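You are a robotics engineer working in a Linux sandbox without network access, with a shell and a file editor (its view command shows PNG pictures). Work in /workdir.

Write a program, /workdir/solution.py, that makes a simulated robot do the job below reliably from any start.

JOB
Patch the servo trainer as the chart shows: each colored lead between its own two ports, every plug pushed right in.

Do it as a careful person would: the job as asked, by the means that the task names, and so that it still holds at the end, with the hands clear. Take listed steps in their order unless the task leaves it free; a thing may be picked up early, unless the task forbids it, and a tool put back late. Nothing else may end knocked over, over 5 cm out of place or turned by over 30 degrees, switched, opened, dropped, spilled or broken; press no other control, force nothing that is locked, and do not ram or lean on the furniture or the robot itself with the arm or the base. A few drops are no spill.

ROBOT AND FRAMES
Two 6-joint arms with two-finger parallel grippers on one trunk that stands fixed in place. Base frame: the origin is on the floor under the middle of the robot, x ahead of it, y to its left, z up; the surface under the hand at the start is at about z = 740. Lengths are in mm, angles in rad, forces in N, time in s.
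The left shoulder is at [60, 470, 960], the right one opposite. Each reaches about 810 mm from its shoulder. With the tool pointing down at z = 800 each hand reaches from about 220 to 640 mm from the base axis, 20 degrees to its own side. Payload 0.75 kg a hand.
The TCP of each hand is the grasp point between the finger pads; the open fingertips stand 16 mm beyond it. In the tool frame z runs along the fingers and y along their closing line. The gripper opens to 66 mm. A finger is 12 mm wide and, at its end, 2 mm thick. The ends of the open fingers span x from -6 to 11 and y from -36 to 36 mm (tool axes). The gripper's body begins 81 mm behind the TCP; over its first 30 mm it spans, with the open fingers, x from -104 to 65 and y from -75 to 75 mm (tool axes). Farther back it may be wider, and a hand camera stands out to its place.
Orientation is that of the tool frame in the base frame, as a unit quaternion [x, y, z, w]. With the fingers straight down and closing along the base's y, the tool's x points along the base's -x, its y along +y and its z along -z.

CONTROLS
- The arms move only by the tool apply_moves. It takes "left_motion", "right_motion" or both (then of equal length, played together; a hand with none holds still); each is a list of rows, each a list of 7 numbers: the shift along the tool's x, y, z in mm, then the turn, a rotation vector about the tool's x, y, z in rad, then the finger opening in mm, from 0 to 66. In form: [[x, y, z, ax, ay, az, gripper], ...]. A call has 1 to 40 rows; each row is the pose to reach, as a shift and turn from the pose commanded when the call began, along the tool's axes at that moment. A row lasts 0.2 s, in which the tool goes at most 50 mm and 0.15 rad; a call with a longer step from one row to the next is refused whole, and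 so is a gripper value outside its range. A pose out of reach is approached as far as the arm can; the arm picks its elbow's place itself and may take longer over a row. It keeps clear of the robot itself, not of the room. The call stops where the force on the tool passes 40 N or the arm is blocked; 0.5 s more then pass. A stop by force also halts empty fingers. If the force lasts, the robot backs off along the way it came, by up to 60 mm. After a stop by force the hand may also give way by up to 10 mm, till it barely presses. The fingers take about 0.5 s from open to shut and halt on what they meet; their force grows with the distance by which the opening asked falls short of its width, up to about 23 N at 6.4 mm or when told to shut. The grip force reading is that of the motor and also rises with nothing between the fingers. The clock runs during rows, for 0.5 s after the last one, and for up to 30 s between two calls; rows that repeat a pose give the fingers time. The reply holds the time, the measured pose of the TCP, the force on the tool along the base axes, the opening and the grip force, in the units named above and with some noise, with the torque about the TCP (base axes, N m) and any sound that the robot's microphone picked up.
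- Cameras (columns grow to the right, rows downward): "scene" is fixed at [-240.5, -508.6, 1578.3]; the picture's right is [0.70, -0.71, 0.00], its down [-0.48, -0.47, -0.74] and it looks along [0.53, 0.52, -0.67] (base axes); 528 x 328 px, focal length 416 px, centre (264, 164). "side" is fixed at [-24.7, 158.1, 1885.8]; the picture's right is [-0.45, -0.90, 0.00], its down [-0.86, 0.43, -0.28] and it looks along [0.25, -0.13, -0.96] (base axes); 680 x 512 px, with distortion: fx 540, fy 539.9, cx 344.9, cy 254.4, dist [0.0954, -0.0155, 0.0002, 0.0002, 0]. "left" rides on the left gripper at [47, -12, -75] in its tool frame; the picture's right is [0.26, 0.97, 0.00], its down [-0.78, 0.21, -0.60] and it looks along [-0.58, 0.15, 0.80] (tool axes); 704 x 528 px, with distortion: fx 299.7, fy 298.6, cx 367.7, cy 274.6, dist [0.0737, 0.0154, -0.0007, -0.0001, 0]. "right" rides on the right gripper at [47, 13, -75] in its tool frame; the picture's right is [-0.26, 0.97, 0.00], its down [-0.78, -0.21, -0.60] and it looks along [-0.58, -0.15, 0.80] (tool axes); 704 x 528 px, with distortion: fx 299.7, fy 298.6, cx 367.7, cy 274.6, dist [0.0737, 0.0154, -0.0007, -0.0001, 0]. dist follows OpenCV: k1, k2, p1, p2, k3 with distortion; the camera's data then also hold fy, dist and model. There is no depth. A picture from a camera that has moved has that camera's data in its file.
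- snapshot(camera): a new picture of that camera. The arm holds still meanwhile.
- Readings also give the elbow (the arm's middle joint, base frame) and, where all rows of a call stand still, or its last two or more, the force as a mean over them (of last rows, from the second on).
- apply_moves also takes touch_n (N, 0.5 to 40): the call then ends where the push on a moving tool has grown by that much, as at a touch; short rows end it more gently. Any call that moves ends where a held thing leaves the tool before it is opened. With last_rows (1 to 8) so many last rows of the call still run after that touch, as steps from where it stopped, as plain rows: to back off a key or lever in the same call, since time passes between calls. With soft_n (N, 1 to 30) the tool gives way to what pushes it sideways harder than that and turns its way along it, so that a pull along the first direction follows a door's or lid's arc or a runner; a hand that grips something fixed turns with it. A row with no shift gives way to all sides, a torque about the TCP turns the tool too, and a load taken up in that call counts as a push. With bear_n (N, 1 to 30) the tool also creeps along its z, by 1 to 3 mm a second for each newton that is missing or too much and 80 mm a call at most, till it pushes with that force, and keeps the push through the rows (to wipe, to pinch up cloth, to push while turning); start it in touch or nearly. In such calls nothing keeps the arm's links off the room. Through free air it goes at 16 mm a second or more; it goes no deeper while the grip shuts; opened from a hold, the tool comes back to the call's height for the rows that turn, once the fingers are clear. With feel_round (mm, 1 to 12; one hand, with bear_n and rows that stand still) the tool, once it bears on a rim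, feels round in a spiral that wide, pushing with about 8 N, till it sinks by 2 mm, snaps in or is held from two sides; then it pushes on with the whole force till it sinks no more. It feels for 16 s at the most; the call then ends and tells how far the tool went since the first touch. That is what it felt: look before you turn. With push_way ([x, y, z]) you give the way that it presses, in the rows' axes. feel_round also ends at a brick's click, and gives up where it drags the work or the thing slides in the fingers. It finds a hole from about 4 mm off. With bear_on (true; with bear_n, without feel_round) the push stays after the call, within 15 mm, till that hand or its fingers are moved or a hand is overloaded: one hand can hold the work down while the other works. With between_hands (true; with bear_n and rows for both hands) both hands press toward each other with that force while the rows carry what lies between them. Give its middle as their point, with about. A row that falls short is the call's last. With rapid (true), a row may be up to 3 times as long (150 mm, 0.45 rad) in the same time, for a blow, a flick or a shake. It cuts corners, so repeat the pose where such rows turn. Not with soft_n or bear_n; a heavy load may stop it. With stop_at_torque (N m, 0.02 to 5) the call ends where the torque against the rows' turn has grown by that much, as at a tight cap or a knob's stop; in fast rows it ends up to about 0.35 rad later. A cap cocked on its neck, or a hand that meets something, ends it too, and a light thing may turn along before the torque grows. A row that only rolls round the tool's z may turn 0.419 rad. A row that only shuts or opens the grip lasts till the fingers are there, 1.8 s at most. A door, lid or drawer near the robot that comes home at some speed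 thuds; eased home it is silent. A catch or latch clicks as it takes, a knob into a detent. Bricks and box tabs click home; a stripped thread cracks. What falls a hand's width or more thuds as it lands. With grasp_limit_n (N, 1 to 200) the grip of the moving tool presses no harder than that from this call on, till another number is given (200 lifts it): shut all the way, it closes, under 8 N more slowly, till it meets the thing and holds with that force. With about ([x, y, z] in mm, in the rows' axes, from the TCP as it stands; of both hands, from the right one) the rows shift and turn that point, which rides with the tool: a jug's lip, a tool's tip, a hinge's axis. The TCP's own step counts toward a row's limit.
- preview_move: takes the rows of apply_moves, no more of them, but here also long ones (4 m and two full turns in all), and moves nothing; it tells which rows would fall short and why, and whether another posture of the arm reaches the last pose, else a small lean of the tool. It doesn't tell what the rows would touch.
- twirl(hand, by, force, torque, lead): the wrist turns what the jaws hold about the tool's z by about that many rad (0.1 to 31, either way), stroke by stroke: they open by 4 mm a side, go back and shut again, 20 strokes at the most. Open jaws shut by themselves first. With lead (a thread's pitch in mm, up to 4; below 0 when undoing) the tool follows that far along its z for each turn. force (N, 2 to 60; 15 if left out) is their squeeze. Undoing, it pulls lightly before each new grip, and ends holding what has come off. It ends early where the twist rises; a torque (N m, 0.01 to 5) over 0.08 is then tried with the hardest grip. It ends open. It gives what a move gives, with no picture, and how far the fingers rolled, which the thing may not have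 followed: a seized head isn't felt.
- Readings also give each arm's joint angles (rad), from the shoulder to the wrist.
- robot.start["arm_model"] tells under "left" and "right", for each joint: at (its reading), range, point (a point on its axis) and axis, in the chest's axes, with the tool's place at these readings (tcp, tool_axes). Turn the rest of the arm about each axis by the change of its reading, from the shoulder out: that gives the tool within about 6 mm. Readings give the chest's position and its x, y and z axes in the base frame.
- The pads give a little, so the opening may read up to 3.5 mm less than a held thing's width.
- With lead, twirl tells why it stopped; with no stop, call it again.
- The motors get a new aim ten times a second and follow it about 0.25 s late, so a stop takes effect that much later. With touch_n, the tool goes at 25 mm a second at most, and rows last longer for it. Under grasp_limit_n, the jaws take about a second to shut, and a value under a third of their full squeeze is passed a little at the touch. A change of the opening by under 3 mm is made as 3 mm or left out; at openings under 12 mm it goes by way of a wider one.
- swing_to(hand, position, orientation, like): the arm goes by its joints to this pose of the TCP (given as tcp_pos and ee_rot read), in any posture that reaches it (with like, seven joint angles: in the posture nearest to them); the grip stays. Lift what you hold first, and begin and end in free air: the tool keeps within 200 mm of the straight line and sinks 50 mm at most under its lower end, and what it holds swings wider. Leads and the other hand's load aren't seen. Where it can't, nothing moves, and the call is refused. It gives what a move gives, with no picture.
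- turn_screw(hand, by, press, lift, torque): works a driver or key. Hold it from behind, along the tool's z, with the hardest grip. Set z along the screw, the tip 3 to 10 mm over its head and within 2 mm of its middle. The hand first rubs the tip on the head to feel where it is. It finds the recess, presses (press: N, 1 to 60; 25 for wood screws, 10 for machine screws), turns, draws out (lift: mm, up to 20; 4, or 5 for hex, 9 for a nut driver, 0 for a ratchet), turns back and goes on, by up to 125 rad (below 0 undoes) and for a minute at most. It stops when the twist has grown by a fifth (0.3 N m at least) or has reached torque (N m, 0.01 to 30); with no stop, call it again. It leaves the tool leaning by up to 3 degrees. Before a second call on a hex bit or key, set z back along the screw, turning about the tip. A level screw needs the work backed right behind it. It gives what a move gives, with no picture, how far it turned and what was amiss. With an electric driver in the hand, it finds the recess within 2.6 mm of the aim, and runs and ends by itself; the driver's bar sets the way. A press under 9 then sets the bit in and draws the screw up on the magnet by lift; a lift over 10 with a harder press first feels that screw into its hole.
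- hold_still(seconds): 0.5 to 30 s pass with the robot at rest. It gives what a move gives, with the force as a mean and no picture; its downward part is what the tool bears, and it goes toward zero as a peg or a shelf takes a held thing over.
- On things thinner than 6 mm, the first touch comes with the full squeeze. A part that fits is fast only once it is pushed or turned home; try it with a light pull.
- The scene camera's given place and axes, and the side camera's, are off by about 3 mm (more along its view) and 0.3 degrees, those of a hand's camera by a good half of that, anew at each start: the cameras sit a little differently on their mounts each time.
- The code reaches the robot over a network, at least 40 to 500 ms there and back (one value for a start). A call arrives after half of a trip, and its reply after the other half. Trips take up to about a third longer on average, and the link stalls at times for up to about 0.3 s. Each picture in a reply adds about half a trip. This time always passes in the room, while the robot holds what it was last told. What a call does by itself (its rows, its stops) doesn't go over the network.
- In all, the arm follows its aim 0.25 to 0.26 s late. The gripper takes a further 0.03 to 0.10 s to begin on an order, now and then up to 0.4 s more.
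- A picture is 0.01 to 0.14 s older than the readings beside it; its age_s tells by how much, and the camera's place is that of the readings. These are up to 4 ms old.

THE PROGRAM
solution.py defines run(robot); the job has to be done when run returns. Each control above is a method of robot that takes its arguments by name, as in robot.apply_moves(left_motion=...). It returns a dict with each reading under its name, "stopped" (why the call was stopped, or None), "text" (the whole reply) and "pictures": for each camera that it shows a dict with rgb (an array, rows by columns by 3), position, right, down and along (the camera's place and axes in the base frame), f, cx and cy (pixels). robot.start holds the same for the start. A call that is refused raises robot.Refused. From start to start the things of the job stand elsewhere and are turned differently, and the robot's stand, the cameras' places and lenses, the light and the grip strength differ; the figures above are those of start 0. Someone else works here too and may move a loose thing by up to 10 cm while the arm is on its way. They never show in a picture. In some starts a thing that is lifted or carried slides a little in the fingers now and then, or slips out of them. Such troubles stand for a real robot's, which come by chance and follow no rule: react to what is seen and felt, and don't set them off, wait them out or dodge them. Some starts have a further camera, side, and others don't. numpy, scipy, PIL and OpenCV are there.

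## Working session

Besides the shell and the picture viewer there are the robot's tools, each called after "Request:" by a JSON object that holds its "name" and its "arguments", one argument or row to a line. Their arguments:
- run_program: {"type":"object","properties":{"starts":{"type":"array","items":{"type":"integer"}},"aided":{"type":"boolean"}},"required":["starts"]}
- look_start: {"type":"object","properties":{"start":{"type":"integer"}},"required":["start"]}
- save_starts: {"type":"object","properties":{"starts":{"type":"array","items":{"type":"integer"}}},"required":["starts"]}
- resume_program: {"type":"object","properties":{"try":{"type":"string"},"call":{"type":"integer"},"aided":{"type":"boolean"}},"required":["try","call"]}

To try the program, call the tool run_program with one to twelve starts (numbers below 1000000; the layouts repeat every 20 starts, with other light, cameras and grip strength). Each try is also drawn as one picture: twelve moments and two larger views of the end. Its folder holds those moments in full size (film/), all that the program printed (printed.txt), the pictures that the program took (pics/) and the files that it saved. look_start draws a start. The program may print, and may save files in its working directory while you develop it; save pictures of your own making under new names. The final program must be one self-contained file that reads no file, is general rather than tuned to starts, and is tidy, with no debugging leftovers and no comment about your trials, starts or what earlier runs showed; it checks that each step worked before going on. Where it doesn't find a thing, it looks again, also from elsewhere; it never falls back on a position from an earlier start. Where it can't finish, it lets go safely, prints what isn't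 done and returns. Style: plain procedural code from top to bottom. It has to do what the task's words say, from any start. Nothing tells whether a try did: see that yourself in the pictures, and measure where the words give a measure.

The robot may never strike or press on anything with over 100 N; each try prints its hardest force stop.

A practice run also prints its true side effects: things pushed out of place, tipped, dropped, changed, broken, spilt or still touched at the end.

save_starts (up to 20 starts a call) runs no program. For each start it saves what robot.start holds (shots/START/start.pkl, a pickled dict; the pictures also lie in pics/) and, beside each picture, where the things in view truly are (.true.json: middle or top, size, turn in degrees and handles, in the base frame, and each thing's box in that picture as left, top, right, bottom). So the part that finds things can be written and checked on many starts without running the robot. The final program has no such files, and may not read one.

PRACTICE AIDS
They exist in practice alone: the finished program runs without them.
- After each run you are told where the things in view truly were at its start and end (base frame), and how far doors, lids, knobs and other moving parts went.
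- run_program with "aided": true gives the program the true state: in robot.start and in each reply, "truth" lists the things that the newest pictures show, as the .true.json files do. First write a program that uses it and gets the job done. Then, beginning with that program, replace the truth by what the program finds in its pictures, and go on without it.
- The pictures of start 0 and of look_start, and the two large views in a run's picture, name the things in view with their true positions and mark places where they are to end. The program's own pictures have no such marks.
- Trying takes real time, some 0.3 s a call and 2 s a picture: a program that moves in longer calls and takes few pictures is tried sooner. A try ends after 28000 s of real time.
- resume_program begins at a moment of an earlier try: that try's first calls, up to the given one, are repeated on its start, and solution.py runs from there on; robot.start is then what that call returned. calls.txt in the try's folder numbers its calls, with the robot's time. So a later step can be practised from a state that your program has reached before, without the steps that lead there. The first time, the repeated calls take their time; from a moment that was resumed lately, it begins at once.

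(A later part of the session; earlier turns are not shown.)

Request:
{"name": "run_program", "arguments": {
  "starts": [121,123,124,128,130,131,133,134,136,137,138,139]
}}

```text
start 121: the program ran to its end; ended at 1385 s after 873 calls; force stops 1, the hardest at 40 N; side effects: none; picture: runs/026_start121/film.png
truly, at the start (base frame, mm): red lead middle [250.0, 327.0, 743.0]; red plug middle [252.0, 480.0, 747.0], turned 170.0 degrees; red plug middle [247.0, 174.0, 747.0], turned 9.0 degrees; yellow lead middle [336.0, -216.0, 743.0]; yellow plug middle [313.0, -65.0, 747.0], turned 180.0 degrees; yellow plug middle [362.0, -367.0, 747.0], turned 179.0 degrees; blue lead middle [271.0, -220.0, 743.0]; blue plug middle [254.0, -68.0, 747.0], turned 179.0 degrees; blue plug middle [296.0, -371.0, 747.0], turned 16.0 degrees; black lead middle [402.0, 388.0, 743.0]; black plug middle [344.0, 529.0, 747.0], turned 29.0 degrees; black plug middle [453.0, 243.0, 747.0], turned -167.0 degrees; green lead middle [415.0, 0.0, 743.0]; green plug middle [378.0, 260.0, 747.0], turned -180.0 degrees; green plug middle [450.0, -257.0, 747.0], turned 169.0 degrees; orange lead middle [466.0, 74.0, 743.0]
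truly, at the end (base frame, mm): red lead middle [424.0, 328.0, 777.0]; red plug middle [513.0, 357.0, 787.0], turned 86.0 degrees; red plug middle [513.0, 287.0, 787.0], turned -93.0 degrees; yellow lead middle [423.0, 164.0, 777.0]; yellow plug middle [513.0, 197.0, 787.0], turned 32.0 degrees; yellow plug middle [513.0, 127.0, 787.0], turned 170.0 degrees; blue lead middle [424.0, 2.0, 779.0]; blue plug middle [513.0, 38.0, 787.0], turned 89.0 degrees; blue plug middle [513.0, -33.0, 787.0], turned 90.0 degrees; black lead middle [423.0, -108.0, 779.0]; black plug middle [513.0, -77.0, 787.0], turned -89.0 degrees; black plug middle [513.0, -148.0, 787.0], turned -89.0 degrees; green lead middle [391.0, -40.0, 761.0]; green plug middle [513.0, 82.0, 787.0], turned 70.0 degrees; green plug middle [513.0, -193.0, 787.0], turned -167.0 degrees; orange lead middle [384.0, 33.0, 761.0]
All twelve plugs are right in.

start 123: the program ran to its end; ended at 1397 s after 844 calls; force stops 0; side effects: none; picture: runs/026_start123/film.png
truly, at the start (base frame, mm): red lead middle [257.0, 199.0, 743.0]; red plug middle [262.0, 352.0, 747.0], turned 169.0 degrees; red plug middle [251.0, 46.0, 747.0], turned 7.0 degrees; yellow lead middle [311.0, -271.0, 743.0]; yellow plug middle [314.0, -118.0, 747.0], turned 169.0 degrees; yellow plug middle [309.0, -424.0, 747.0], turned 169.0 degrees; blue lead middle [249.0, -258.0, 743.0]; blue plug middle [256.0, -105.0, 747.0], turned 170.0 degrees; blue plug middle [249.0, -411.0, 747.0], turned 7.0 degrees; black lead middle [340.0, 252.0, 743.0]; black plug middle [343.0, 404.0, 747.0], turned 5.0 degrees; black plug middle [327.0, 99.0, 747.0], turned 169.0 degrees; green lead middle [477.0, 15.0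, 743.0]; green plug middle [492.0, 278.0, 747.0], turned 167.0 degrees; green plug middle [465.0, -247.0, 747.0], turned 168.0 degrees; orange lead middle [413.0, -38.0, 743.0]
truly, at the end (base frame, mm): red lead middle [424.0, 228.0, 779.0]; red plug middle [513.0, 257.0, 787.0], turned 120.0 degrees; red plug middle [513.0, 188.0, 787.0], turned -95.0 degrees; yellow lead middle [422.0, 57.0, 786.0]; yellow plug middle [513.0, 27.0, 787.0], turned 87.0 degrees; yellow plug middle [513.0, 97.0, 787.0], turned 90.0 degrees; blue lead middle [424.0, -98.0, 778.0]; blue plug middle [513.0, -63.0, 787.0], turned 86.0 degrees; blue plug middle [513.0, -133.0, 787.0], turned -95.0 degrees; black lead middle [440.0, -214.0, 767.0]; black plug middle [513.0, -177.0, 787.0], turned -101.0 degrees; black plug middle [512.0, -248.0, 787.0], turned -90.0 degrees; green lead middle [387.0, -151.0, 762.0]; green plug middle [513.0, -18.0, 787.0], turned -89.0 degrees; green plug middle [513.0, -293.0, 787.0], turned -141.0 degrees; orange lead middle [378.0, -96.0, 759.0]
All twelve plugs are right in.

start 124: the program ran to its end; ended at 1353 s after 851 calls; force stops 1, the hardest at 40 N; side effects: none; picture: runs/026_start124/film.png
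truly, at the start (base frame, mm): red lead middle [263.0, 266.0, 743.0]; red plug middle [253.0, 419.0, 747.0], turned 175.0 degrees; red plug middle [271.0, 113.0, 747.0], turned 13.0 degrees; yellow lead middle [355.0, -157.0, 743.0]; yellow plug middle [389.0, -8.0, 747.0], turned 158.0 degrees; yellow plug middle [323.0, -307.0, 747.0], turned 157.0 degrees; blue lead middle [292.0, -105.0, 743.0]; blue plug middle [315.0, 47.0, 747.0], turned 164.0 degrees; blue plug middle [277.0, -257.0, 747.0], turned 1.0 degrees; black lead middle [379.0, 296.0, 743.0]; black plug middle [369.0, 449.0, 747.0], turned 10.0 degrees; black plug middle [380.0, 143.0, 747.0], turned 174.0 degrees; green lead middle [459.0, -82.0, 743.0]; green plug middle [473.0, 181.0, 747.0], turned 167.0 degrees; green plug middle [446.0, -345.0, 747.0], turned 168.0 degrees; orange lead middle [490.0, 68.0, 743.0]
truly, at the end (base frame, mm): red lead middle [424.0, 323.0, 778.0]; red plug middle [513.0, 358.0, 787.0], turned 90.0 degrees; red plug middle [513.0, 288.0, 787.0], turned 171.0 degrees; yellow lead middle [423.0, 164.0, 777.0]; yellow plug middle [513.0, 198.0, 787.0], turned -85.0 degrees; yellow plug middle [513.0, 128.0, 787.0], turned -146.0 degrees; blue lead middle [472.0, -27.0, 776.0]; blue plug middle [513.0, 38.0, 787.0], turned -87.0 degrees; blue plug middle [513.0, -33.0, 787.0], turned -89.0 degrees; black lead middle [423.0, -105.0, 784.0]; black plug middle [513.0, -147.0, 787.0], turned 85.0 degrees; black plug middle [513.0, -77.0, 787.0], turned 89.0 degrees; green lead middle [391.0, -62.0, 759.0]; green plug middle [513.0, 83.0, 787.0], turned -91.0 degrees; green plug middle [513.0, -192.0, 787.0], turned 165.0 degrees; orange lead middle [406.0, 13.0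, 754.0]
All twelve plugs are right in.

start 128: the program ran to its end; ended at 1287 s after 909 calls; force stops 1, the hardest at 40 N; side effects: none; picture: runs/026_start128/film.png
truly, at the start (base frame, mm): red lead middle [272.0, 281.0, 743.0]; red plug middle [269.0, 434.0, 747.0], turned 172.0 degrees; red plug middle [274.0, 128.0, 747.0], turned 11.0 degrees; yellow lead middle [423.0, -255.0, 743.0]; yellow plug middle [473.0, -111.0, 747.0], turned 145.0 degrees; yellow plug middle [379.0, -401.0, 747.0], turned -8.0 degrees; blue lead middle [285.0, -247.0, 743.0]; blue plug middle [294.0, -94.0, 747.0], turned 170.0 degrees; blue plug middle [284.0, -400.0, 747.0], turned 7.0 degrees; black lead middle [425.0, 374.0, 743.0]; black plug middle [392.0, 523.0, 747.0], turned 28.0 degrees; black plug middle [447.0, 222.0, 747.0], turned 151.0 degrees; green lead middle [414.0, 54.0, 744.0]; green plug middle [365.0, 312.0, 747.0], turned 180.0 degrees; green plug middle [463.0, -204.0, 747.0], turned -66.0 degrees; orange lead middle [377.0, 69.0, 742.0]
truly, at the end (base frame, mm): red lead middle [424.0, 328.0, 779.0]; red plug middle [513.0, 358.0, 787.0], turned 93.0 degrees; red plug middle [513.0, 288.0, 787.0], turned -148.0 degrees; yellow lead middle [444.0, 142.0, 783.0]; yellow plug middle [513.0, 198.0, 787.0], turned 90.0 degrees; yellow plug middle [513.0, 128.0, 787.0], turned 90.0 degrees; blue lead middle [424.0, 2.0, 776.0]; blue plug middle [513.0, 38.0, 787.0], turned 89.0 degrees; blue plug middle [513.0, -32.0, 787.0], turned -93.0 degrees; black lead middle [450.0, -80.0, 783.0]; black plug middle [513.0, -77.0, 787.0], turned -89.0 degrees; black plug middle [513.0, -147.0, 787.0], turned 97.0 degrees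; green lead middle [427.0, -2.0, 784.0]; green plug middle [513.0, 83.0, 787.0], turned -80.0 degrees; green plug middle [513.0, -192.0, 787.0], turned -94.0 degrees; orange lead middle [428.0, 49.0, 781.0]
All twelve plugs are right in.

start 130: the program ran to its end; ended at 1540 s after 942 calls; force stops 0; side effects: none; picture: runs/026_start130/film.png
truly, at the start (base frame, mm): red lead middle [251.0, 237.0, 743.0]; red plug middle [252.0, 390.0, 747.0], turned 171.0 degrees; red plug middle [248.0, 84.0, 747.0], turned 9.0 degrees; yellow lead middle [316.0, -181.0, 743.0]; yellow plug middle [327.0, -29.0, 747.0], turned 167.0 degrees; yellow plug middle [308.0, -334.0, 747.0], turned 166.0 degrees; blue lead middle [335.0, -294.0, 743.0]; blue plug middle [338.0, -140.0, 747.0], turned 172.0 degrees; blue plug middle [340.0, -446.0, 747.0], turned 9.0 degrees; black lead middle [331.0, 243.0, 743.0]; black plug middle [332.0, 396.0, 747.0], turned 6.0 degrees; black plug middle [321.0, 91.0, 747.0], turned 170.0 degrees; green lead middle [459.0, 117.0, 743.0]; green plug middle [478.0, 380.0, 747.0], turned 7.0 degrees; green plug middle [439.0, -145.0, 747.0], turned 166.0 degrees; orange lead middle [489.0, 116.0, 743.0]
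truly, at the end (base frame, mm): red lead middle [424.0, 260.0, 777.0]; red plug middle [513.0, 307.0, 787.0], turned 89.0 degrees; red plug middle [513.0, 237.0, 787.0], turned -90.0 degrees; yellow lead middle [424.0, 102.0, 785.0]; yellow plug middle [513.0, 77.0, 787.0], turned 111.0 degrees; yellow plug middle [513.0, 147.0, 787.0], turned 90.0 degrees; blue lead middle [432.0, -64.0, 779.0]; blue plug middle [513.0, -12.0, 787.0], turned 89.0 degrees; blue plug middle [513.0, -82.0, 787.0], turned 120.0 degrees; black lead middle [445.0, -163.0, 769.0]; black plug middle [513.0, -127.0, 787.0], turned 89.0 degrees; black plug middle [513.0, -198.0, 787.0], turned -104.0 degrees; green lead middle [438.0, -108.0, 778.0]; green plug middle [513.0, 32.0, 787.0], turned -89.0 degrees; green plug middle [513.0, -243.0, 787.0], turned -90.0 degrees; orange lead middle [391.0, -79.0, 761.0]
All twelve plugs are right in.

start 131: the program ran to its end; ended at 1262 s after 831 calls; force stops 1, the hardest at 40 N; side effects: none; picture: runs/026_start131/film.png
truly, at the start (base frame, mm): red lead middle [247.0, 196.0, 743.0]; red plug middle [247.0, 349.0, 747.0], turned 171.0 degrees; red plug middle [246.0, 43.0, 747.0], turned 9.0 degrees; yellow lead middle [343.0, -200.0, 743.0]; yellow plug middle [322.0, -49.0, 747.0], turned 179.0 degrees; yellow plug middle [367.0, -352.0, 747.0], turned 178.0 degrees; blue lead middle [276.0, -110.0, 743.0]; blue plug middle [291.0, 42.0, 747.0], turned 167.0 degrees; blue plug middle [270.0, -263.0, 747.0], turned 4.0 degrees; black lead middle [318.0, 327.0, 743.0]; black plug middle [297.0, 479.0, 747.0], turned 15.0 degrees; black plug middle [331.0, 175.0, 747.0], turned 178.0 degrees; green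 lead middle [459.0, 1.0, 743.0]; green plug middle [435.0, 263.0, 747.0], turned 176.0 degrees; green plug middle [484.0, -261.0, 747.0], turned 176.0 degrees; orange lead middle [401.0, -5.0, 743.0]
truly, at the end (base frame, mm): red lead middle [424.0, 328.0, 779.0]; red plug middle [513.0, 358.0, 787.0], turned 93.0 degrees; red plug middle [513.0, 288.0, 787.0], turned -88.0 degrees; yellow lead middle [423.0, 165.0, 778.0]; yellow plug middle [513.0, 198.0, 787.0], turned -55.0 degrees; yellow plug middle [513.0, 128.0, 787.0], turned -89.0 degrees; blue lead middle [463.0, 33.0, 785.0]; blue plug middle [513.0, 38.0, 787.0], turned 36.0 degrees; blue plug middle [513.0, -32.0, 787.0], turned -91.0 degrees; black lead middle [437.0, -111.0, 768.0]; black plug middle [513.0, -78.0, 787.0], turned -90.0 degrees; black plug middle [513.0, -147.0, 787.0], turned -90.0 degrees; green lead middle [388.0, -52.0, 761.0]; green plug middle [513.0, 83.0, 787.0], turned 66.0 degrees; green plug middle [513.0, -192.0, 787.0], turned 94.0 degrees; orange lead middle [378.0, 0.0, 755.0]
All twelve plugs are right in.

start 133: the program ran to its end; ended at 1243 s after 913 calls; force stops 2, the hardest at 40 N; side effects: none; picture: runs/026_start133/film.png
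truly, at the start (base frame, mm): red lead middle [249.0, 375.0, 743.0]; red plug middle [246.0, 528.0, 747.0], turned 172.0 degrees; red plug middle [251.0, 222.0, 747.0], turned 11.0 degrees; yellow lead middle [335.0, -162.0, 743.0]; yellow plug middle [313.0, -11.0, 747.0], turned 179.0 degrees; yellow plug middle [360.0, -314.0, 747.0], turned 179.0 degrees; blue lead middle [253.0, -140.0, 743.0]; blue plug middle [246.0, 13.0, 747.0], turned 175.0 degrees; blue plug middle [267.0, -292.0, 747.0], turned 12.0 degrees; black lead middle [350.0, 302.0, 743.0]; black plug middle [304.0, 447.0, 747.0], turned 24.0 degrees; black plug middle [388.0, 153.0, 747.0], turned -172.0 degrees; green lead middle [458.0, 89.0, 744.0]; green plug middle [464.0, 350.0, 747.0], turned 173.0 degrees; green plug middle [472.0, -172.0, 747.0], turned 10.0 degrees; orange lead middle [471.0, 54.0, 743.0]
truly, at the end (base frame, mm): red lead middle [424.0, 374.0, 778.0]; red plug middle [513.0, 408.0, 787.0], turned 89.0 degrees; red plug middle [513.0, 337.0, 787.0], turned -91.0 degrees; yellow lead middle [423.0, 215.0, 778.0]; yellow plug middle [513.0, 248.0, 787.0], turned 91.0 degrees; yellow plug middle [513.0, 178.0, 787.0], turned -93.0 degrees; blue lead middle [424.0, 51.0, 777.0]; blue plug middle [513.0, 88.0, 787.0], turned -86.0 degrees; blue plug middle [513.0, 17.0, 787.0], turned 91.0 degrees; black lead middle [436.0, -59.0, 768.0]; black plug middle [513.0, -27.0, 787.0], turned -90.0 degrees; black plug middle [513.0, -98.0, 787.0], turned -90.0 degrees; green lead middle [386.0, -3.0, 764.0]; green plug middle [513.0, 133.0, 787.0], turned -90.0 degrees; green plug middle [513.0, -142.0, 787.0], turned -90.0 degrees; orange lead middle [378.0, 54.0, 754.0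]
All twelve plugs are right in.

start 134: the program ran to its end; ended at 1417 s after 1003 calls; force stops 0; side effects: none; picture: runs/026_start134/film.png
truly, at the start (base frame, mm): red lead middle [224.0, 159.0, 743.0]; red plug middle [216.0, 311.0, 747.0], turned 174.0 degrees; red plug middle [230.0, 6.0, 747.0], turned 12.0 degrees; yellow lead middle [292.0, -334.0, 743.0]; yellow plug middle [284.0, -181.0, 747.0], turned 174.0 degrees; yellow plug middle [302.0, -487.0, 747.0], turned 173.0 degrees; blue lead middle [234.0, -285.0, 743.0]; blue plug middle [230.0, -132.0, 747.0], turned 175.0 degrees; blue plug middle [247.0, -437.0, 747.0], turned 12.0 degrees; black lead middle [285.0, 173.0, 743.0]; black plug middle [283.0, 326.0, 747.0], turned 7.0 degrees; black plug middle [277.0, 20.0, 747.0], turned 171.0 degrees; green lead middle [319.0, 17.0, 743.0]; green plug middle [322.0, 280.0, 747.0], turned 170.0 degrees; green plug middle [318.0, -246.0, 747.0], turned 170.0 degrees; orange lead middle [423.0, 2.0, 743.0]
truly, at the end (base frame, mm): red lead middle [374.0, 228.0, 778.0]; red plug middle [463.0, 258.0, 787.0], turned -76.0 degrees; red plug middle [463.0, 188.0, 787.0], turned -97.0 degrees; yellow lead middle [373.0, 66.0, 778.0]; yellow plug middle [463.0, 98.0, 787.0], turned 90.0 degrees; yellow plug middle [463.0, 28.0, 787.0], turned 103.0 degrees; blue lead middle [408.0, -122.0, 768.0]; blue plug middle [463.0, -132.0, 787.0], turned 101.0 degrees; blue plug middle [463.0, -62.0, 787.0], turned -91.0 degrees; black lead middle [373.0, -209.0, 778.0]; black plug middle [463.0, -177.0, 787.0], turned -177.0 degrees; black plug middle [463.0, -247.0, 787.0], turned -161.0 degrees; green lead middle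 [338.0, -148.0, 760.0]; green plug middle [463.0, -17.0, 787.0], turned -89.0 degrees; green plug middle [463.0, -292.0, 787.0], turned 90.0 degrees; orange lead middle [329.0, -87.0, 753.0]
All twelve plugs are right in.

start 136: the program ran to its end; ended at 2488 s after 1651 calls; force stops 0; side effects: patch blue a is still touched; picture: runs/026_start136/film.png
truly, at the start (base frame, mm): red lead middle [260.0, 275.0, 743.0]; red plug middle [255.0, 428.0, 747.0], turned 173.0 degrees; red plug middle [262.0, 122.0, 747.0], turned 11.0 degrees; yellow lead middle [313.0, -175.0, 743.0]; yellow plug middle [320.0, -23.0, 747.0], turned 168.0 degrees; yellow plug middle [308.0, -328.0, 747.0], turned 168.0 degrees; blue lead middle [257.0, -166.0, 743.0]; blue plug middle [272.0, -14.0, 747.0], turned 167.0 degrees; blue plug middle [251.0, -319.0, 747.0], turned 4.0 degrees; black lead middle [364.0, 279.0, 743.0]; black plug middle [334.0, 429.0, 747.0], turned 18.0 degrees; black plug middle [386.0, 128.0, 747.0], turned -178.0 degrees; green lead middle [498.0, -99.0, 743.0]; green plug middle [506.0, 164.0, 747.0], turned 169.0 degrees; green plug middle [492.0, -361.0, 747.0], turned 169.0 degrees; orange lead middle [370.0, -15.0, 743.0]
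truly, at the end (base frame, mm): red lead middle [424.0, 113.0, 778.0]; red plug middle [513.0, 147.0, 787.0], turned 94.0 degrees; red plug middle [513.0, 78.0, 787.0], turned 110.0 degrees; yellow lead middle [425.0, -41.0, 774.0]; yellow plug middle [513.0, -12.0, 787.0], turned 90.0 degrees; yellow plug middle [513.0, -82.0, 787.0], turned 96.0 degrees; blue lead middle [416.0, -223.0, 770.0]; blue plug middle [483.0, -171.0, 790.0], turned -104.0 degrees; blue plug middle [513.0, -243.0, 787.0], turned -104.0 degrees; black lead middle [354.0, 276.0, 743.0]; black plug middle [335.0, 428.0, 747.0], turned 17.0 degrees; black plug middle [372.0, 124.0, 747.0], turned 32.0 degrees; green lead middle [394.0, -244.0, 752.0]; green plug middle [513.0, -127.0, 787.0], turned -43.0 degrees; green plug middle [528.0, -404.0, 747.0], turned -118.0 degrees; orange lead middle [442.0, -126.0, 769.0]

start 137: the program ran to its end; ended at 1362 s after 853 calls; force stops 4, the hardest at 40 N; side effects: none; picture: runs/026_start137/film.png
truly, at the start (base frame, mm): red lead middle [283.0, 239.0, 743.0]; red plug middle [277.0, 392.0, 747.0], turned 173.0 degrees; red plug middle [288.0, 86.0, 747.0], turned 12.0 degrees; yellow lead middle [338.0, -294.0, 743.0]; yellow plug middle [318.0, -143.0, 747.0], turned 19.0 degrees; yellow plug middle [363.0, -446.0, 747.0], turned -179.0 degrees; blue lead middle [265.0, -256.0, 743.0]; blue plug middle [252.0, -104.0, 747.0], turned 178.0 degrees; blue plug middle [285.0, -408.0, 747.0], turned 15.0 degrees; black lead middle [373.0, 198.0, 745.0]; black plug middle [345.0, 348.0, 747.0], turned 8.0 degrees; black plug middle [438.0, 61.0, 751.0], turned -159.0 degrees; green lead middle [440.0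, 18.0, 743.0]; green plug middle [448.0, 281.0, 747.0], turned 169.0 degrees; green plug middle [434.0, -245.0, 747.0], turned 169.0 degrees; orange lead middle [382.0, 20.0, 743.0]
truly, at the end (base frame, mm): red lead middle [424.0, 272.0, 778.0]; red plug middle [513.0, 308.0, 787.0], turned 88.0 degrees; red plug middle [513.0, 237.0, 787.0], turned 93.0 degrees; yellow lead middle [449.0, 123.0, 767.0]; yellow plug middle [513.0, 148.0, 787.0], turned -71.0 degrees; yellow plug middle [513.0, 78.0, 787.0], turned 90.0 degrees; blue lead middle [429.0, -22.0, 788.0]; blue plug middle [512.0, -12.0, 787.0], turned 88.0 degrees; blue plug middle [512.0, -82.0, 787.0], turned 100.0 degrees; black lead middle [426.0, -151.0, 775.0]; black plug middle [513.0, -198.0, 787.0], turned 90.0 degrees; black plug middle [513.0, -128.0, 787.0], turned 90.0 degrees; green lead middle [391.0, -88.0, 760.0]; green plug middle [513.0, 33.0, 787.0], turned -88.0 degrees; green plug middle [513.0, -242.0, 787.0], turned 102.0 degrees; orange lead middle [379.0, -33.0, 761.0]
All twelve plugs are right in.

start 138: the program ran to its end; ended at 1408 s after 799 calls; force stops 0; side effects: none; picture: runs/026_start138/film.png
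truly, at the start (base frame, mm): red lead middle [267.0, 296.0, 743.0]; red plug middle [271.0, 449.0, 747.0], turned 169.0 degrees; red plug middle [261.0, 143.0, 747.0], turned 8.0 degrees; yellow lead middle [286.0, -105.0, 743.0]; yellow plug middle [263.0, 46.0, 747.0], turned 180.0 degrees; yellow plug middle [312.0, -256.0, 747.0], turned 179.0 degrees; blue lead middle [262.0, -200.0, 743.0]; blue plug middle [263.0, -47.0, 747.0], turned 173.0 degrees; blue plug middle [269.0, -353.0, 747.0], turned 10.0 degrees; black lead middle [328.0, 234.0, 743.0]; black plug middle [314.0, 386.0, 747.0], turned 12.0 degrees; black plug middle [333.0, 81.0, 747.0], turned 175.0 degrees; green lead middle [469.0, -76.0, 743.0]; green plug middle [473.0, 187.0, 747.0], turned 10.0 degrees; green plug middle [468.0, -339.0, 747.0], turned 170.0 degrees; orange lead middle [502.0, 115.0, 743.0]
truly, at the end (base frame, mm): red lead middle [424.0, 273.0, 779.0]; red plug middle [513.0, 307.0, 787.0], turned 89.0 degrees; red plug middle [513.0, 237.0, 787.0], turned -87.0 degrees; yellow lead middle [423.0, 114.0, 777.0]; yellow plug middle [513.0, 147.0, 787.0], turned -60.0 degrees; yellow plug middle [513.0, 77.0, 787.0], turned -118.0 degrees; blue lead middle [424.0, -48.0, 777.0]; blue plug middle [513.0, -13.0, 787.0], turned 91.0 degrees; blue plug middle [513.0, -83.0, 787.0], turned -93.0 degrees; black lead middle [464.0, -192.0, 787.0]; black plug middle [513.0, -128.0, 787.0], turned 90.0 degrees; black plug middle [513.0, -198.0, 787.0], turned 91.0 degrees; green lead middle [388.0, -99.0, 761.0]; green plug middle [513.0, 33.0, 787.0], turned -90.0 degrees; green plug middle [513.0, -243.0, 787.0], turned -99.0 degrees; orange lead middle [376.0, -32.0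, 756.0]
All twelve plugs are right in.

start 139: the program ran to its end; ended at 1390 s after 827 calls; force stops 0; side effects: none; picture: runs/026_start139/film.png
truly, at the start (base frame, mm): red lead middle [258.0, 214.0, 743.0]; red plug middle [251.0, 367.0, 747.0], turned 173.0 degrees; red plug middle [263.0, 62.0, 747.0], turned 12.0 degrees; yellow lead middle [401.0, -289.0, 743.0]; yellow plug middle [443.0, -142.0, 747.0], turned 155.0 degrees; yellow plug middle [360.0, -437.0, 747.0], turned 154.0 degrees; blue lead middle [307.0, -201.0, 743.0]; blue plug middle [336.0, -51.0, 747.0], turned 162.0 degrees; blue plug middle [287.0, -353.0, 747.0], turned -1.0 degrees; black lead middle [308.0, 292.0, 743.0]; black plug middle [300.0, 444.0, 747.0], turned 10.0 degrees; black plug middle [307.0, 139.0, 747.0], turned 173.0 degrees; green lead middle [415.0, 51.0, 744.0]; green plug middle [489.0, 303.0, 747.0], turned 155.0 degrees; green plug middle [365.0, -206.0, 747.0], turned 158.0 degrees; orange lead middle [440.0, 125.0, 743.0]
truly, at the end (base frame, mm): red lead middle [424.0, 278.0, 778.0]; red plug middle [513.0, 307.0, 787.0], turned 90.0 degrees; red plug middle [513.0, 237.0, 787.0], turned 89.0 degrees; yellow lead middle [424.0, 114.0, 776.0]; yellow plug middle [513.0, 148.0, 787.0], turned 106.0 degrees; yellow plug middle [513.0, 78.0, 787.0], turned -98.0 degrees; blue lead middle [424.0, -47.0, 779.0]; blue plug middle [513.0, -12.0, 787.0], turned 93.0 degrees; blue plug middle [513.0, -83.0, 787.0], turned -88.0 degrees; black lead middle [434.0, -160.0, 768.0]; black plug middle [513.0, -127.0, 787.0], turned -89.0 degrees; black plug middle [513.0, -198.0, 787.0], turned -91.0 degrees; green lead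 middle [390.0, -94.0, 760.0]; green plug middle [513.0, 33.0, 787.0], turned -88.0 degrees; green plug middle [513.0, -243.0, 787.0], turned -160.0 degrees; orange lead middle [374.0, -51.0, 755.0]
All twelve plugs are right in.
```

```bash
cd /workdir; mkdir -p old/src_026 && cp src/*.py old/src_026/; head -32 runs/026_start136/log.txt | cut -c1-200; for d in runs/026_start*; do echo $d $(grep -E "trainer guess" $d/log.txt | cut -d']' -f2-) $(grep -E " sight " $d/log.txt | awk '{printf "%s/%s ",$5,$6}'); done; ls runs/026_start136/pics | head -12; cat src/f_route.py
```

```text
[4 v-1] trainer guess [ 512.9 -164.7  740. ]
[7 v0] left sight 424 0.72
[9 v1] left sight 354 0.65
[11 v2] left sight 106 0.93
[13 v3] left sight 210 0.92
[15 v4] left sight 199 0.96
[17 v5] left sight 135 0.92
[19 v6] left sight 58 0.98
[21 v7] left sight 271 0.94
[23 v8] left sight 100 0.95
[23 v8] left [ 519.6 -158.6  741. ] [ 0.  -0.2  0.1  2.7 -1.7  0.1  0.3  0.4  0.5 -0.4 -0.2 -0.1]
[27 v9] right sight 404 0.62
[29 v10] right sight 327 0.74
[31 v11] right sight 105 0.48
[33 v12] right sight 211 0.64
[35 v13] right sight 227 0.68
[37 v14] right sight 125 0.65
[39 v15] right sight 113 0.4
[41 v16] right sight 292 0.68
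[43 v17] right sight 144 0.39
[43 v17] right [ 523.1 -154.5  742.3] [-2.2 -0.1 -0.1  4.2  0.8 -0.4  1.7 -1.7 -1.3  0.1 -0.6 -0.4]
[69 v28] travel failed -31.69127029259687
[71 v28] travel failed -33.43677844691251
[83 v33] travel failed -14.1549353258888
[85 v33] travel failed -14.213792246142589
[88 v34] search done; missing set()
[88 v34] TUG green [-19.5 241. ] [-188.2  -67.5] [-149.3  198.1] left (0, 5, 20, 180) 16.7
[88 v34] travel failed -15.80176589026847
[92 v35] cord offset [1.5 0. ]
[97 v35] pinched 2.9 [-0.9  2.1 -1.7] [-8.   5.9  6.6]
[100 v35] pulled 2.9 [-0.1  1.3  4.2]
[108 v37] search done; missing set()
runs/026_start121 trainer guess [516. 61. 740.] 521/0.79 403/0.86 146/0.7 261/0.81 333/0.94 131/0.72 154/0.79 342/0.9 280/0.97 518/0.84 462/0.81 130/0.86 231/0.82 212/0.93 145/0.86 89/0.81 264/0.77 142/0.83
runs/026_start123 trainer guess [522. -35. 740.] 554/0.87 496/0.85 220/0.94 229/0.79 232/0.93 136/0.74 133/0.85 396/0.95 197/0.96 586/0.83 478/0.89 136/0.69 246/0.78 254/0.82 143/0.74 140/0.74 381/0.9 276/0.97
runs/026_start124 trainer guess [513. 61. 740.] 556/0.8 417/0.89 148/0.76 226/0.73 349/0.88 132/0.78 149/0.79 340/0.91 291/0.96 524/0.88 462/0.79 131/0.85 235/0.82 192/0.87 148/0.88 95/0.86 271/0.79 147/0.8
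runs/026_start128 trainer guess [525. 67. 740.] 566/0.81 429/0.9 150/0.77 243/0.74 318/0.86 124/0.73 147/0.76 347/0.94 289/0.98 529/0.86 459/0.83 133/0.88 232/0.81 209/0.92 150/0.89 97/0.86 281/0.82 151/0.88
runs/026_start130 trainer guess [516. 13. 740.] 555/0.83 430/0.87 138/0.72 247/0.83 261/0.9 144/0.85 131/0.76 385/0.9 272/0.97 594/0.87 438/0.82 149/0.76 245/0.84 241/0.85 161/0.79 113/0.78 291/0.78 163/0.82
runs/026_start131 trainer guess [522. 58. 740.] 588/0.85 417/0.88 253/0.89 249/0.75 293/0.86 114/0.67 149/0.75 389/0.95 293/0.98 468/0.82 483/0.85 112/0.73 213/0.77 203/0.94 130/0.77 85/0.78 300/0.88 158/0.9
runs/026_start133 trainer guess [528. 121. 740.] 543/0.87 448/0.95 185/0.72 243/0.74 276/0.87 221/0.99 209/0.82 400/0.9 326/0.94 406/0.84 460/0.83 105/0.78 213/0.81 198/0.91 118/0.83 79/0.75 265/0.83 76/0.76
runs/026_start134 trainer guess [462. -32. 740.] 606/0.89 498/0.89 230/0.95 250/0.87 220/0.9 137/0.73 128/0.88 370/0.92 192/0.96 565/0.82 487/0.92 134/0.68 240/0.76 267/0.85 143/0.76 151/0.77 391/0.91 281/0.92
runs/026_start136 trainer guess [ 512.9 -164.7 740. ] 424/0.72 354/0.65 106/0.93 210/0.92 199/0.96 135/0.92 58/0.98 271/0.94 100/0.95 404/0.62 327/0.74 105/0.48 211/0.64 227/0.68 125/0.65 113/0.4 292/0.68 144/0.39
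runs/026_start137 trainer guess [519. 16. 740.] 566/0.85 411/0.84 151/0.78 262/0.83 252/0.88 142/0.87 138/0.78 361/0.86 273/0.96 516/0.82 477/0.89 137/0.71 234/0.8 248/0.91 144/0.76 108/0.77 342/0.92 193/0.96
runs/026_start138 trainer guess [522. 13. 740.] 577/0.86 471/0.91 148/0.71 255/0.85 268/0.92 134/0.79 152/0.88 400/0.96 275/0.99 583/0.86 488/0.92 134/0.69 213/0.73 246/0.9 149/0.79 113/0.81 355/0.94 193/0.95
runs/026_start139 trainer guess [522. 22. 740.] 573/0.84 467/0.87 202/0.91 212/0.79 271/0.87 213/1.0 137/0.85 391/0.89 262/0.94 574/0.84 468/0.87 130/0.67 228/0.78 235/0.87 148/0.79 120/0.81 353/0.92 191/0.92
000_left.json
000_left.png
000_right.json
000_right.png
000_scene.json
000_scene.png
000_side.json
000_side.png
003_scene.json
003_scene.png
004_side.json
004_side.png


# ---------------------------------------------------------------- keeping clear

FINGER_SECTIONS = np.array([(-80, -26, 18, 7, 30), (-55, -31, 28, 7, 30), (-35, -22, 16, 5, 26), (0, -9, 10, 1.5, 10),
                            (16, -3, 7, 0, 2)])
HAND_BLOCKS = (((-40, -75, -110), (28, 75, -75)), ((35, -28, -100), (62, 28, -68)),
               ((-118, -22, -140), (-40, 22, -85)), ((-40, -45, -200), (40, 45, -110)))
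FIXTURES = (((0, -BOX_SIZE[1], -10), BOX_SIZE), ((35, -358, -10), (65, 358, 12)),
            ((52, -300, 0), (106, -247, 122)), ((135, -600, 0), (400, 600, 300)))
STAND_X, STAND_Z = 180.0, 840.0
HAND_Y, ELBOW_Y, ELBOW_X = 600.0, 520.0, -130.0


def block_points(low, high, step):
    axes = [np.linspace(a, b, int((b - a) / step) + 2) for a, b in zip(low, high)]
    return np.stack(np.meshgrid(*axes), -1).reshape(-1, 3)


def finger_points():
    rows = []
    for z in np.linspace(-80, 16, 17):
        front, back, inner, outer = (np.interp(z, FINGER_SECTIONS[:, 0], column) for column in FINGER_SECTIONS.T[1:])
        rows += [(x, y, z) for x in np.linspace(front, back, 4) for y in (inner, outer)]
    return np.array(rows)


BODY_POINTS = np.concatenate([block_points(low, high, 15) for low, high in HAND_BLOCKS])
FINGER_POINTS = finger_points()


def box_distance(points, low, high):
    beyond = np.maximum(np.subtract(low, points), np.subtract(points, high))
    return (np.linalg.norm(np.maximum(beyond, 0), axis=1) + np.minimum(beyond.max(1), 0)).min(initial=50.0)


def plugged_box(port):
    return (TAIL - BODY_HALF - 4, PORT_Y[port] - 8, PORT_Z - 8), (0, PORT_Y[port] + 8, PORT_Z + 8)


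def clearance(hand, q, opening, floor=-5.0, held=None):
    """The arm's least distance from the trainer, its plugs, the stand and the walls, and its fingers' from floor."""
    fingers = np.r_[on_finger(FINGER_POINTS, 1, opening), on_finger(FINGER_POINTS, -1, opening)]
    if held is not None:
        fingers = np.r_[fingers, carry(held, [(x, 0, 0) for x in (TAIL, 0, BODY_HALF, 32, PIN_TIP + 3)])]
    points, tool = np.r_[fingers, BODY_POINTS], true_pose(hand, q)
    local = carry(inv(S["trainer"]) @ tool, points)
    gaps = [local[:len(fingers), 2].min() - floor, local[len(fingers):, 2].min() - 18]
    near = local[(local[:, 0] > -80) & (local[:, 2] < 320)]
    gaps += [box_distance(near, *box) for box in FIXTURES + tuple(plugged_box(port) for port in S["plugged"])]
    by_motors, _, (_, _, elbow, *_) = arm_chain(hand, q)
    for frame in (tool, by_motors):
        placed = carry(frame, points)
        gaps += [np.maximum(placed[:, 0] - STAND_X, placed[:, 2] - STAND_Z).min(), HAND_Y - np.abs(placed[:, 1]).max()]
    return min(gaps + [ELBOW_Y - abs(elbow[1]), elbow[0] - ELBOW_X])


def route(hand, start, goal, lift, step):
    """Postures from start to goal: the wrist's joints turn evenly while the TCP goes over an arch of this height."""
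    first, last = motor_pose(hand, start)[:3, 3], motor_pose(hand, goal)[:3, 3]
    turning = np.abs(goal - start)[3:].sum()
    count = int(max((np.linalg.norm(last - first) + 2 * lift) / step, turning / 0.14)) + 2
    q, path = start, []
    for u in np.arange(1, count) / count:
        point = first + u * (last - first) + [0, 0, lift * np.sin(np.pi * u) ** 0.5]
        q = np.r_[q[:3], (start + u * (goal - start))[3:]]
        for _ in range(5):
            miss = point - motor_pose(hand, q)[:3, 3]
            jac = jacobian(hand, q)[:, :3]
            q[:3] += np.clip(np.linalg.solve(jac.T @ jac + 100 * np.eye(3), jac.T @ miss), -0.2, 0.2)
            q[2] = np.clip(q[2], 0.6, 2.9)
        path.append(q)
    return path + [goal]


def best_route(hand, start, goal, opening, step=40, held=None):
    """The lowest route that keeps clear, with its least clearance."""
    def room(q):
        return clearance(hand, q, opening, 20, held)

    wanted, best = min(room(start), room(goal), 15) - 1, None
    for lift in (0, 25, 60) if held is not None else (0, 25, 60, 120, 180):
        path = route(hand, start, goal, lift, step)
        least = min(room(q) for q in path)
        if best is None or least > best[1] + 1:
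            best = path, least
        if least >= wanted:
            break
    return best


def parking(hand):
    return joints_for(hand, tool_at([290, SIDE[hand] * 490, 1030], 0, 10))


def rise(hand):
    """Draw the hand straight up from wherever it is low."""
    here = hand_pose(hand)
    height = TABLE_Z + 110 - here[2, 3]
    if height > 10:
        go(hand, shift(0, 0, height) @ here, 15, rest=0)


def park(hand):
    if np.abs(S[hand]["q"] - parking(hand)).max() > 0.2:
        rise(hand)
        if not follow(hand, best_route(hand, S[hand]["q"], parking(hand), 66)[0], rest=0):
            swing(hand, parking(hand))


def travel(hand, goal, grip):
    """Take an empty hand to a posture, once the other hand is out of the way."""
    park(OTHER[hand])
    for _ in range(2):
        path, least = best_route(hand, S[hand]["q"], goal, max(grip, S[hand]["opening"]))
        if least > 0 and follow(hand, path, grip):
            return True
        say("travel failed", least)  #D
        park(hand)
        set_grip(hand, grip)
    return False


def look_at(point, distance, tilts=(-7, 8, 22), yaws=(0,), hands=HANDS):
    """A picture with this point of the trainer's frame in its clear part, from the handiest side, or None."""
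    point = carry(S["trainer"], point)
    options = []
    for hand, share, tilt, yaw, roll in itertools.product(hands, (1.0, 0.8, 0.65), tilts, yaws, (0, 15, 30)):
        tool = tool_at(np.zeros(3), yaw, tilt, -SIDE[hand] * roll) @ turn("z", SIDE[hand] * 15)
        tool[:3, 3] = point - carry(tool @ S[hand]["mount"], np.array([0, -0.51, 0.86]) * distance * share)
        q = posture(hand, tool)
        if q is not None:
            cost = strain(q) + 10 * (1 - share) + abs(tilt - tilts[0]) / 15 + roll / 15 + abs(yaw - yaws[0]) / 30
            options.append((cost + np.abs(q - S[hand]["q"])[:3].max(), hand, q))
    for _, hand, q in sorted(options, key=lambda option: option[0]):
        if clearance(hand, q, 66, 60) > 15:
            return look(hand) if travel(hand, q, 66) else None
    return None
```

```bash
cd /workdir; ls; ls src; wc -l src/*.py; cat src/g_start.py
```

```text
__pycache__
c0.txt
c4.pkl
c7.txt
cal0.pkl
cal1.py
cal12.pkl
cal2.py
cal7.pkl
e1.py
e10.py
e11.py
e12.py
e13.py
e14.py
e15.py
e16.py
e17.py
e18.py
e2.py
e3.py
e4.py
e5.py
e6.py
e7.py
e8.py
e9.py
ed.py
fed.pkl
final.py
final.sh
fit0.py
fit1.pkl
fit1.py
ih.py
inhand.pkl
kin.py
lay.py
layouts.pkl
lib0.py
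lint.py
mk.sh
o1.txt
o2.txt
off.py
old
pics
pol1.pkl
pol2.pkl
r61.pkl
r63_0.pkl
r63_1.pkl
r69_0.pkl
r69_1.pkl
rA0.pkl
rA1.pkl
runs
sh.py
sh2.py
shots
solution.py
src
start0
t1.py
t10.py
t11.py
t12.py
t13.py
t14.py
t15.py
t16.py
t17.py
t18.py
t19.py
t2.py
t20.py
t21.py
t22.py
t23.py
t24.py
t25.py
t26.py
t27.py
t3.py
t30.py
t31.py
t32.py
t33.py
t34.py
t35.py
t36.py
t37.py
t38.py
t39.py
t4.py
t40.py
t41.py
t42.py
t43.py
t44.py
t45.py
t46.py
t47.py
t48.py
t49.py
t5.py
t50.py
t51.py
t52.py
t53.py
t54.py
t55.py
t56.py
t57.py
t58.py
t59.py
t6.py
t60.py
t61.py
t62.py
t63.py
t64.py
t65.py
t66.py
t67.py
t68.py
t69.py
t7.py
t70.py
t71.py
t72.py
t8.py
t80.py
t81.py
t82.py
t83.py
t84.py
t85.py
t86.py
t87.py
t88.py
t9.py
trainers.pkl
v
x.py
zs.py
a_base.py
b_arm.py
c_trainer.py
d_hand.py
dev.py
e_plug.py
f_route.py
g_start.py
h_chart.py
i_plan.py
j_act.py
k_main.py
  152 src/a_base.py
  228 src/b_arm.py
  157 src/c_trainer.py
   58 src/d_hand.py
   59 src/dev.py
  285 src/e_plug.py
  138 src/f_route.py
   60 src/g_start.py
   56 src/h_chart.py
  322 src/i_plan.py
  379 src/j_act.py
  107 src/k_main.py
 2001 total


# ---------------------------------------------------------------- getting bearings

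BEARING_POSES = ((-170, 100, 240, -15, 35), (-140, 100, 190, -30, 40), (-120, 150, 130, 15, 35), (-190, 250, 110, -45, 20),
                 (-140, 330, 140, -80, 25), (-190, 100, 100, 0, 5), (-130, 80, 125, 60, 30), (-45, 60, 155, 0, 25),
                 (-45, 250, 155, 0, 25))


def likely_trainer(views, failed):
    """The guess at the trainer's pose that fits all these pictures best, away from those that failed."""
    def hits(guess):
        return sum(track_trainer(view, inv(view["pose"]) @ guess, (5, 3, 2, 2), (8.0, 0.008))["hits"] for view in views)

    guesses = [guess for view in views for guess in trainer_guesses(view)]
    return max(guesses, key=lambda guess: (sum(apart(guess, other) < 40 for other in failed) < 2, hits(guess)))


def learn_hand(hand):
    """Look at the trainer from several postures to learn where this hand truly is."""
    views, found = [], 0
    for x, y, z, yaw, tilt in BEARING_POSES:
        place = [S["trainer"][0, 3] + x, SIDE[hand] * y, TABLE_Z + z]
        q = posture(hand, tool_at(place, SIDE[hand] * yaw, tilt))
        if q is None or clearance(hand, q, 66, 40) < 10 or not travel(hand, q, 66):
            continue
        views.append(look(hand))
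        fit = sight_trainer(views[-1], S["trainer"], 0.05 if found else 0.15)
        say(hand, "sight", fit["hits"], round(fit["share"], 2))  #D
        if add_sight(views[-1], fit):
            found += 1
            calibrate()
    if found >= 3:
        find_fingers(views)
        calibrate()
        say(hand, S["trainer"][:3, 3], S[hand]["errors"] * np.repeat([57.3, 57.3, 1, 57.3], 3))  #D
    return found >= 3


def get_bearings(start):
    """Find the trainer in the fixed cameras' pictures and calibrate both hands on it."""
    for hand in HANDS:
        set_up_arm(hand, start)
    take_readings(start)
    cameras, failed = [name for name in start["pictures"] if name not in HANDS], []
    for _ in range(4):
        for hand in HANDS:
            S[hand]["errors"] = np.zeros(12)
            swing(hand, parking(hand))
        pictures = [start["pictures"][name] for name in cameras]
        pictures += [S["robot"].snapshot(camera=name)["pictures"][name] for name in cameras]
        guess = likely_trainer([make_view(picture) for picture in pictures], failed)
        say("trainer guess", guess[:3, 3])  #D
        S["trainer"], S["sights"] = guess, []
        if all(learn_hand(hand) for hand in HANDS):
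            return True
        failed.append(guess)
        for hand in HANDS:
            park(hand)
    return False
```

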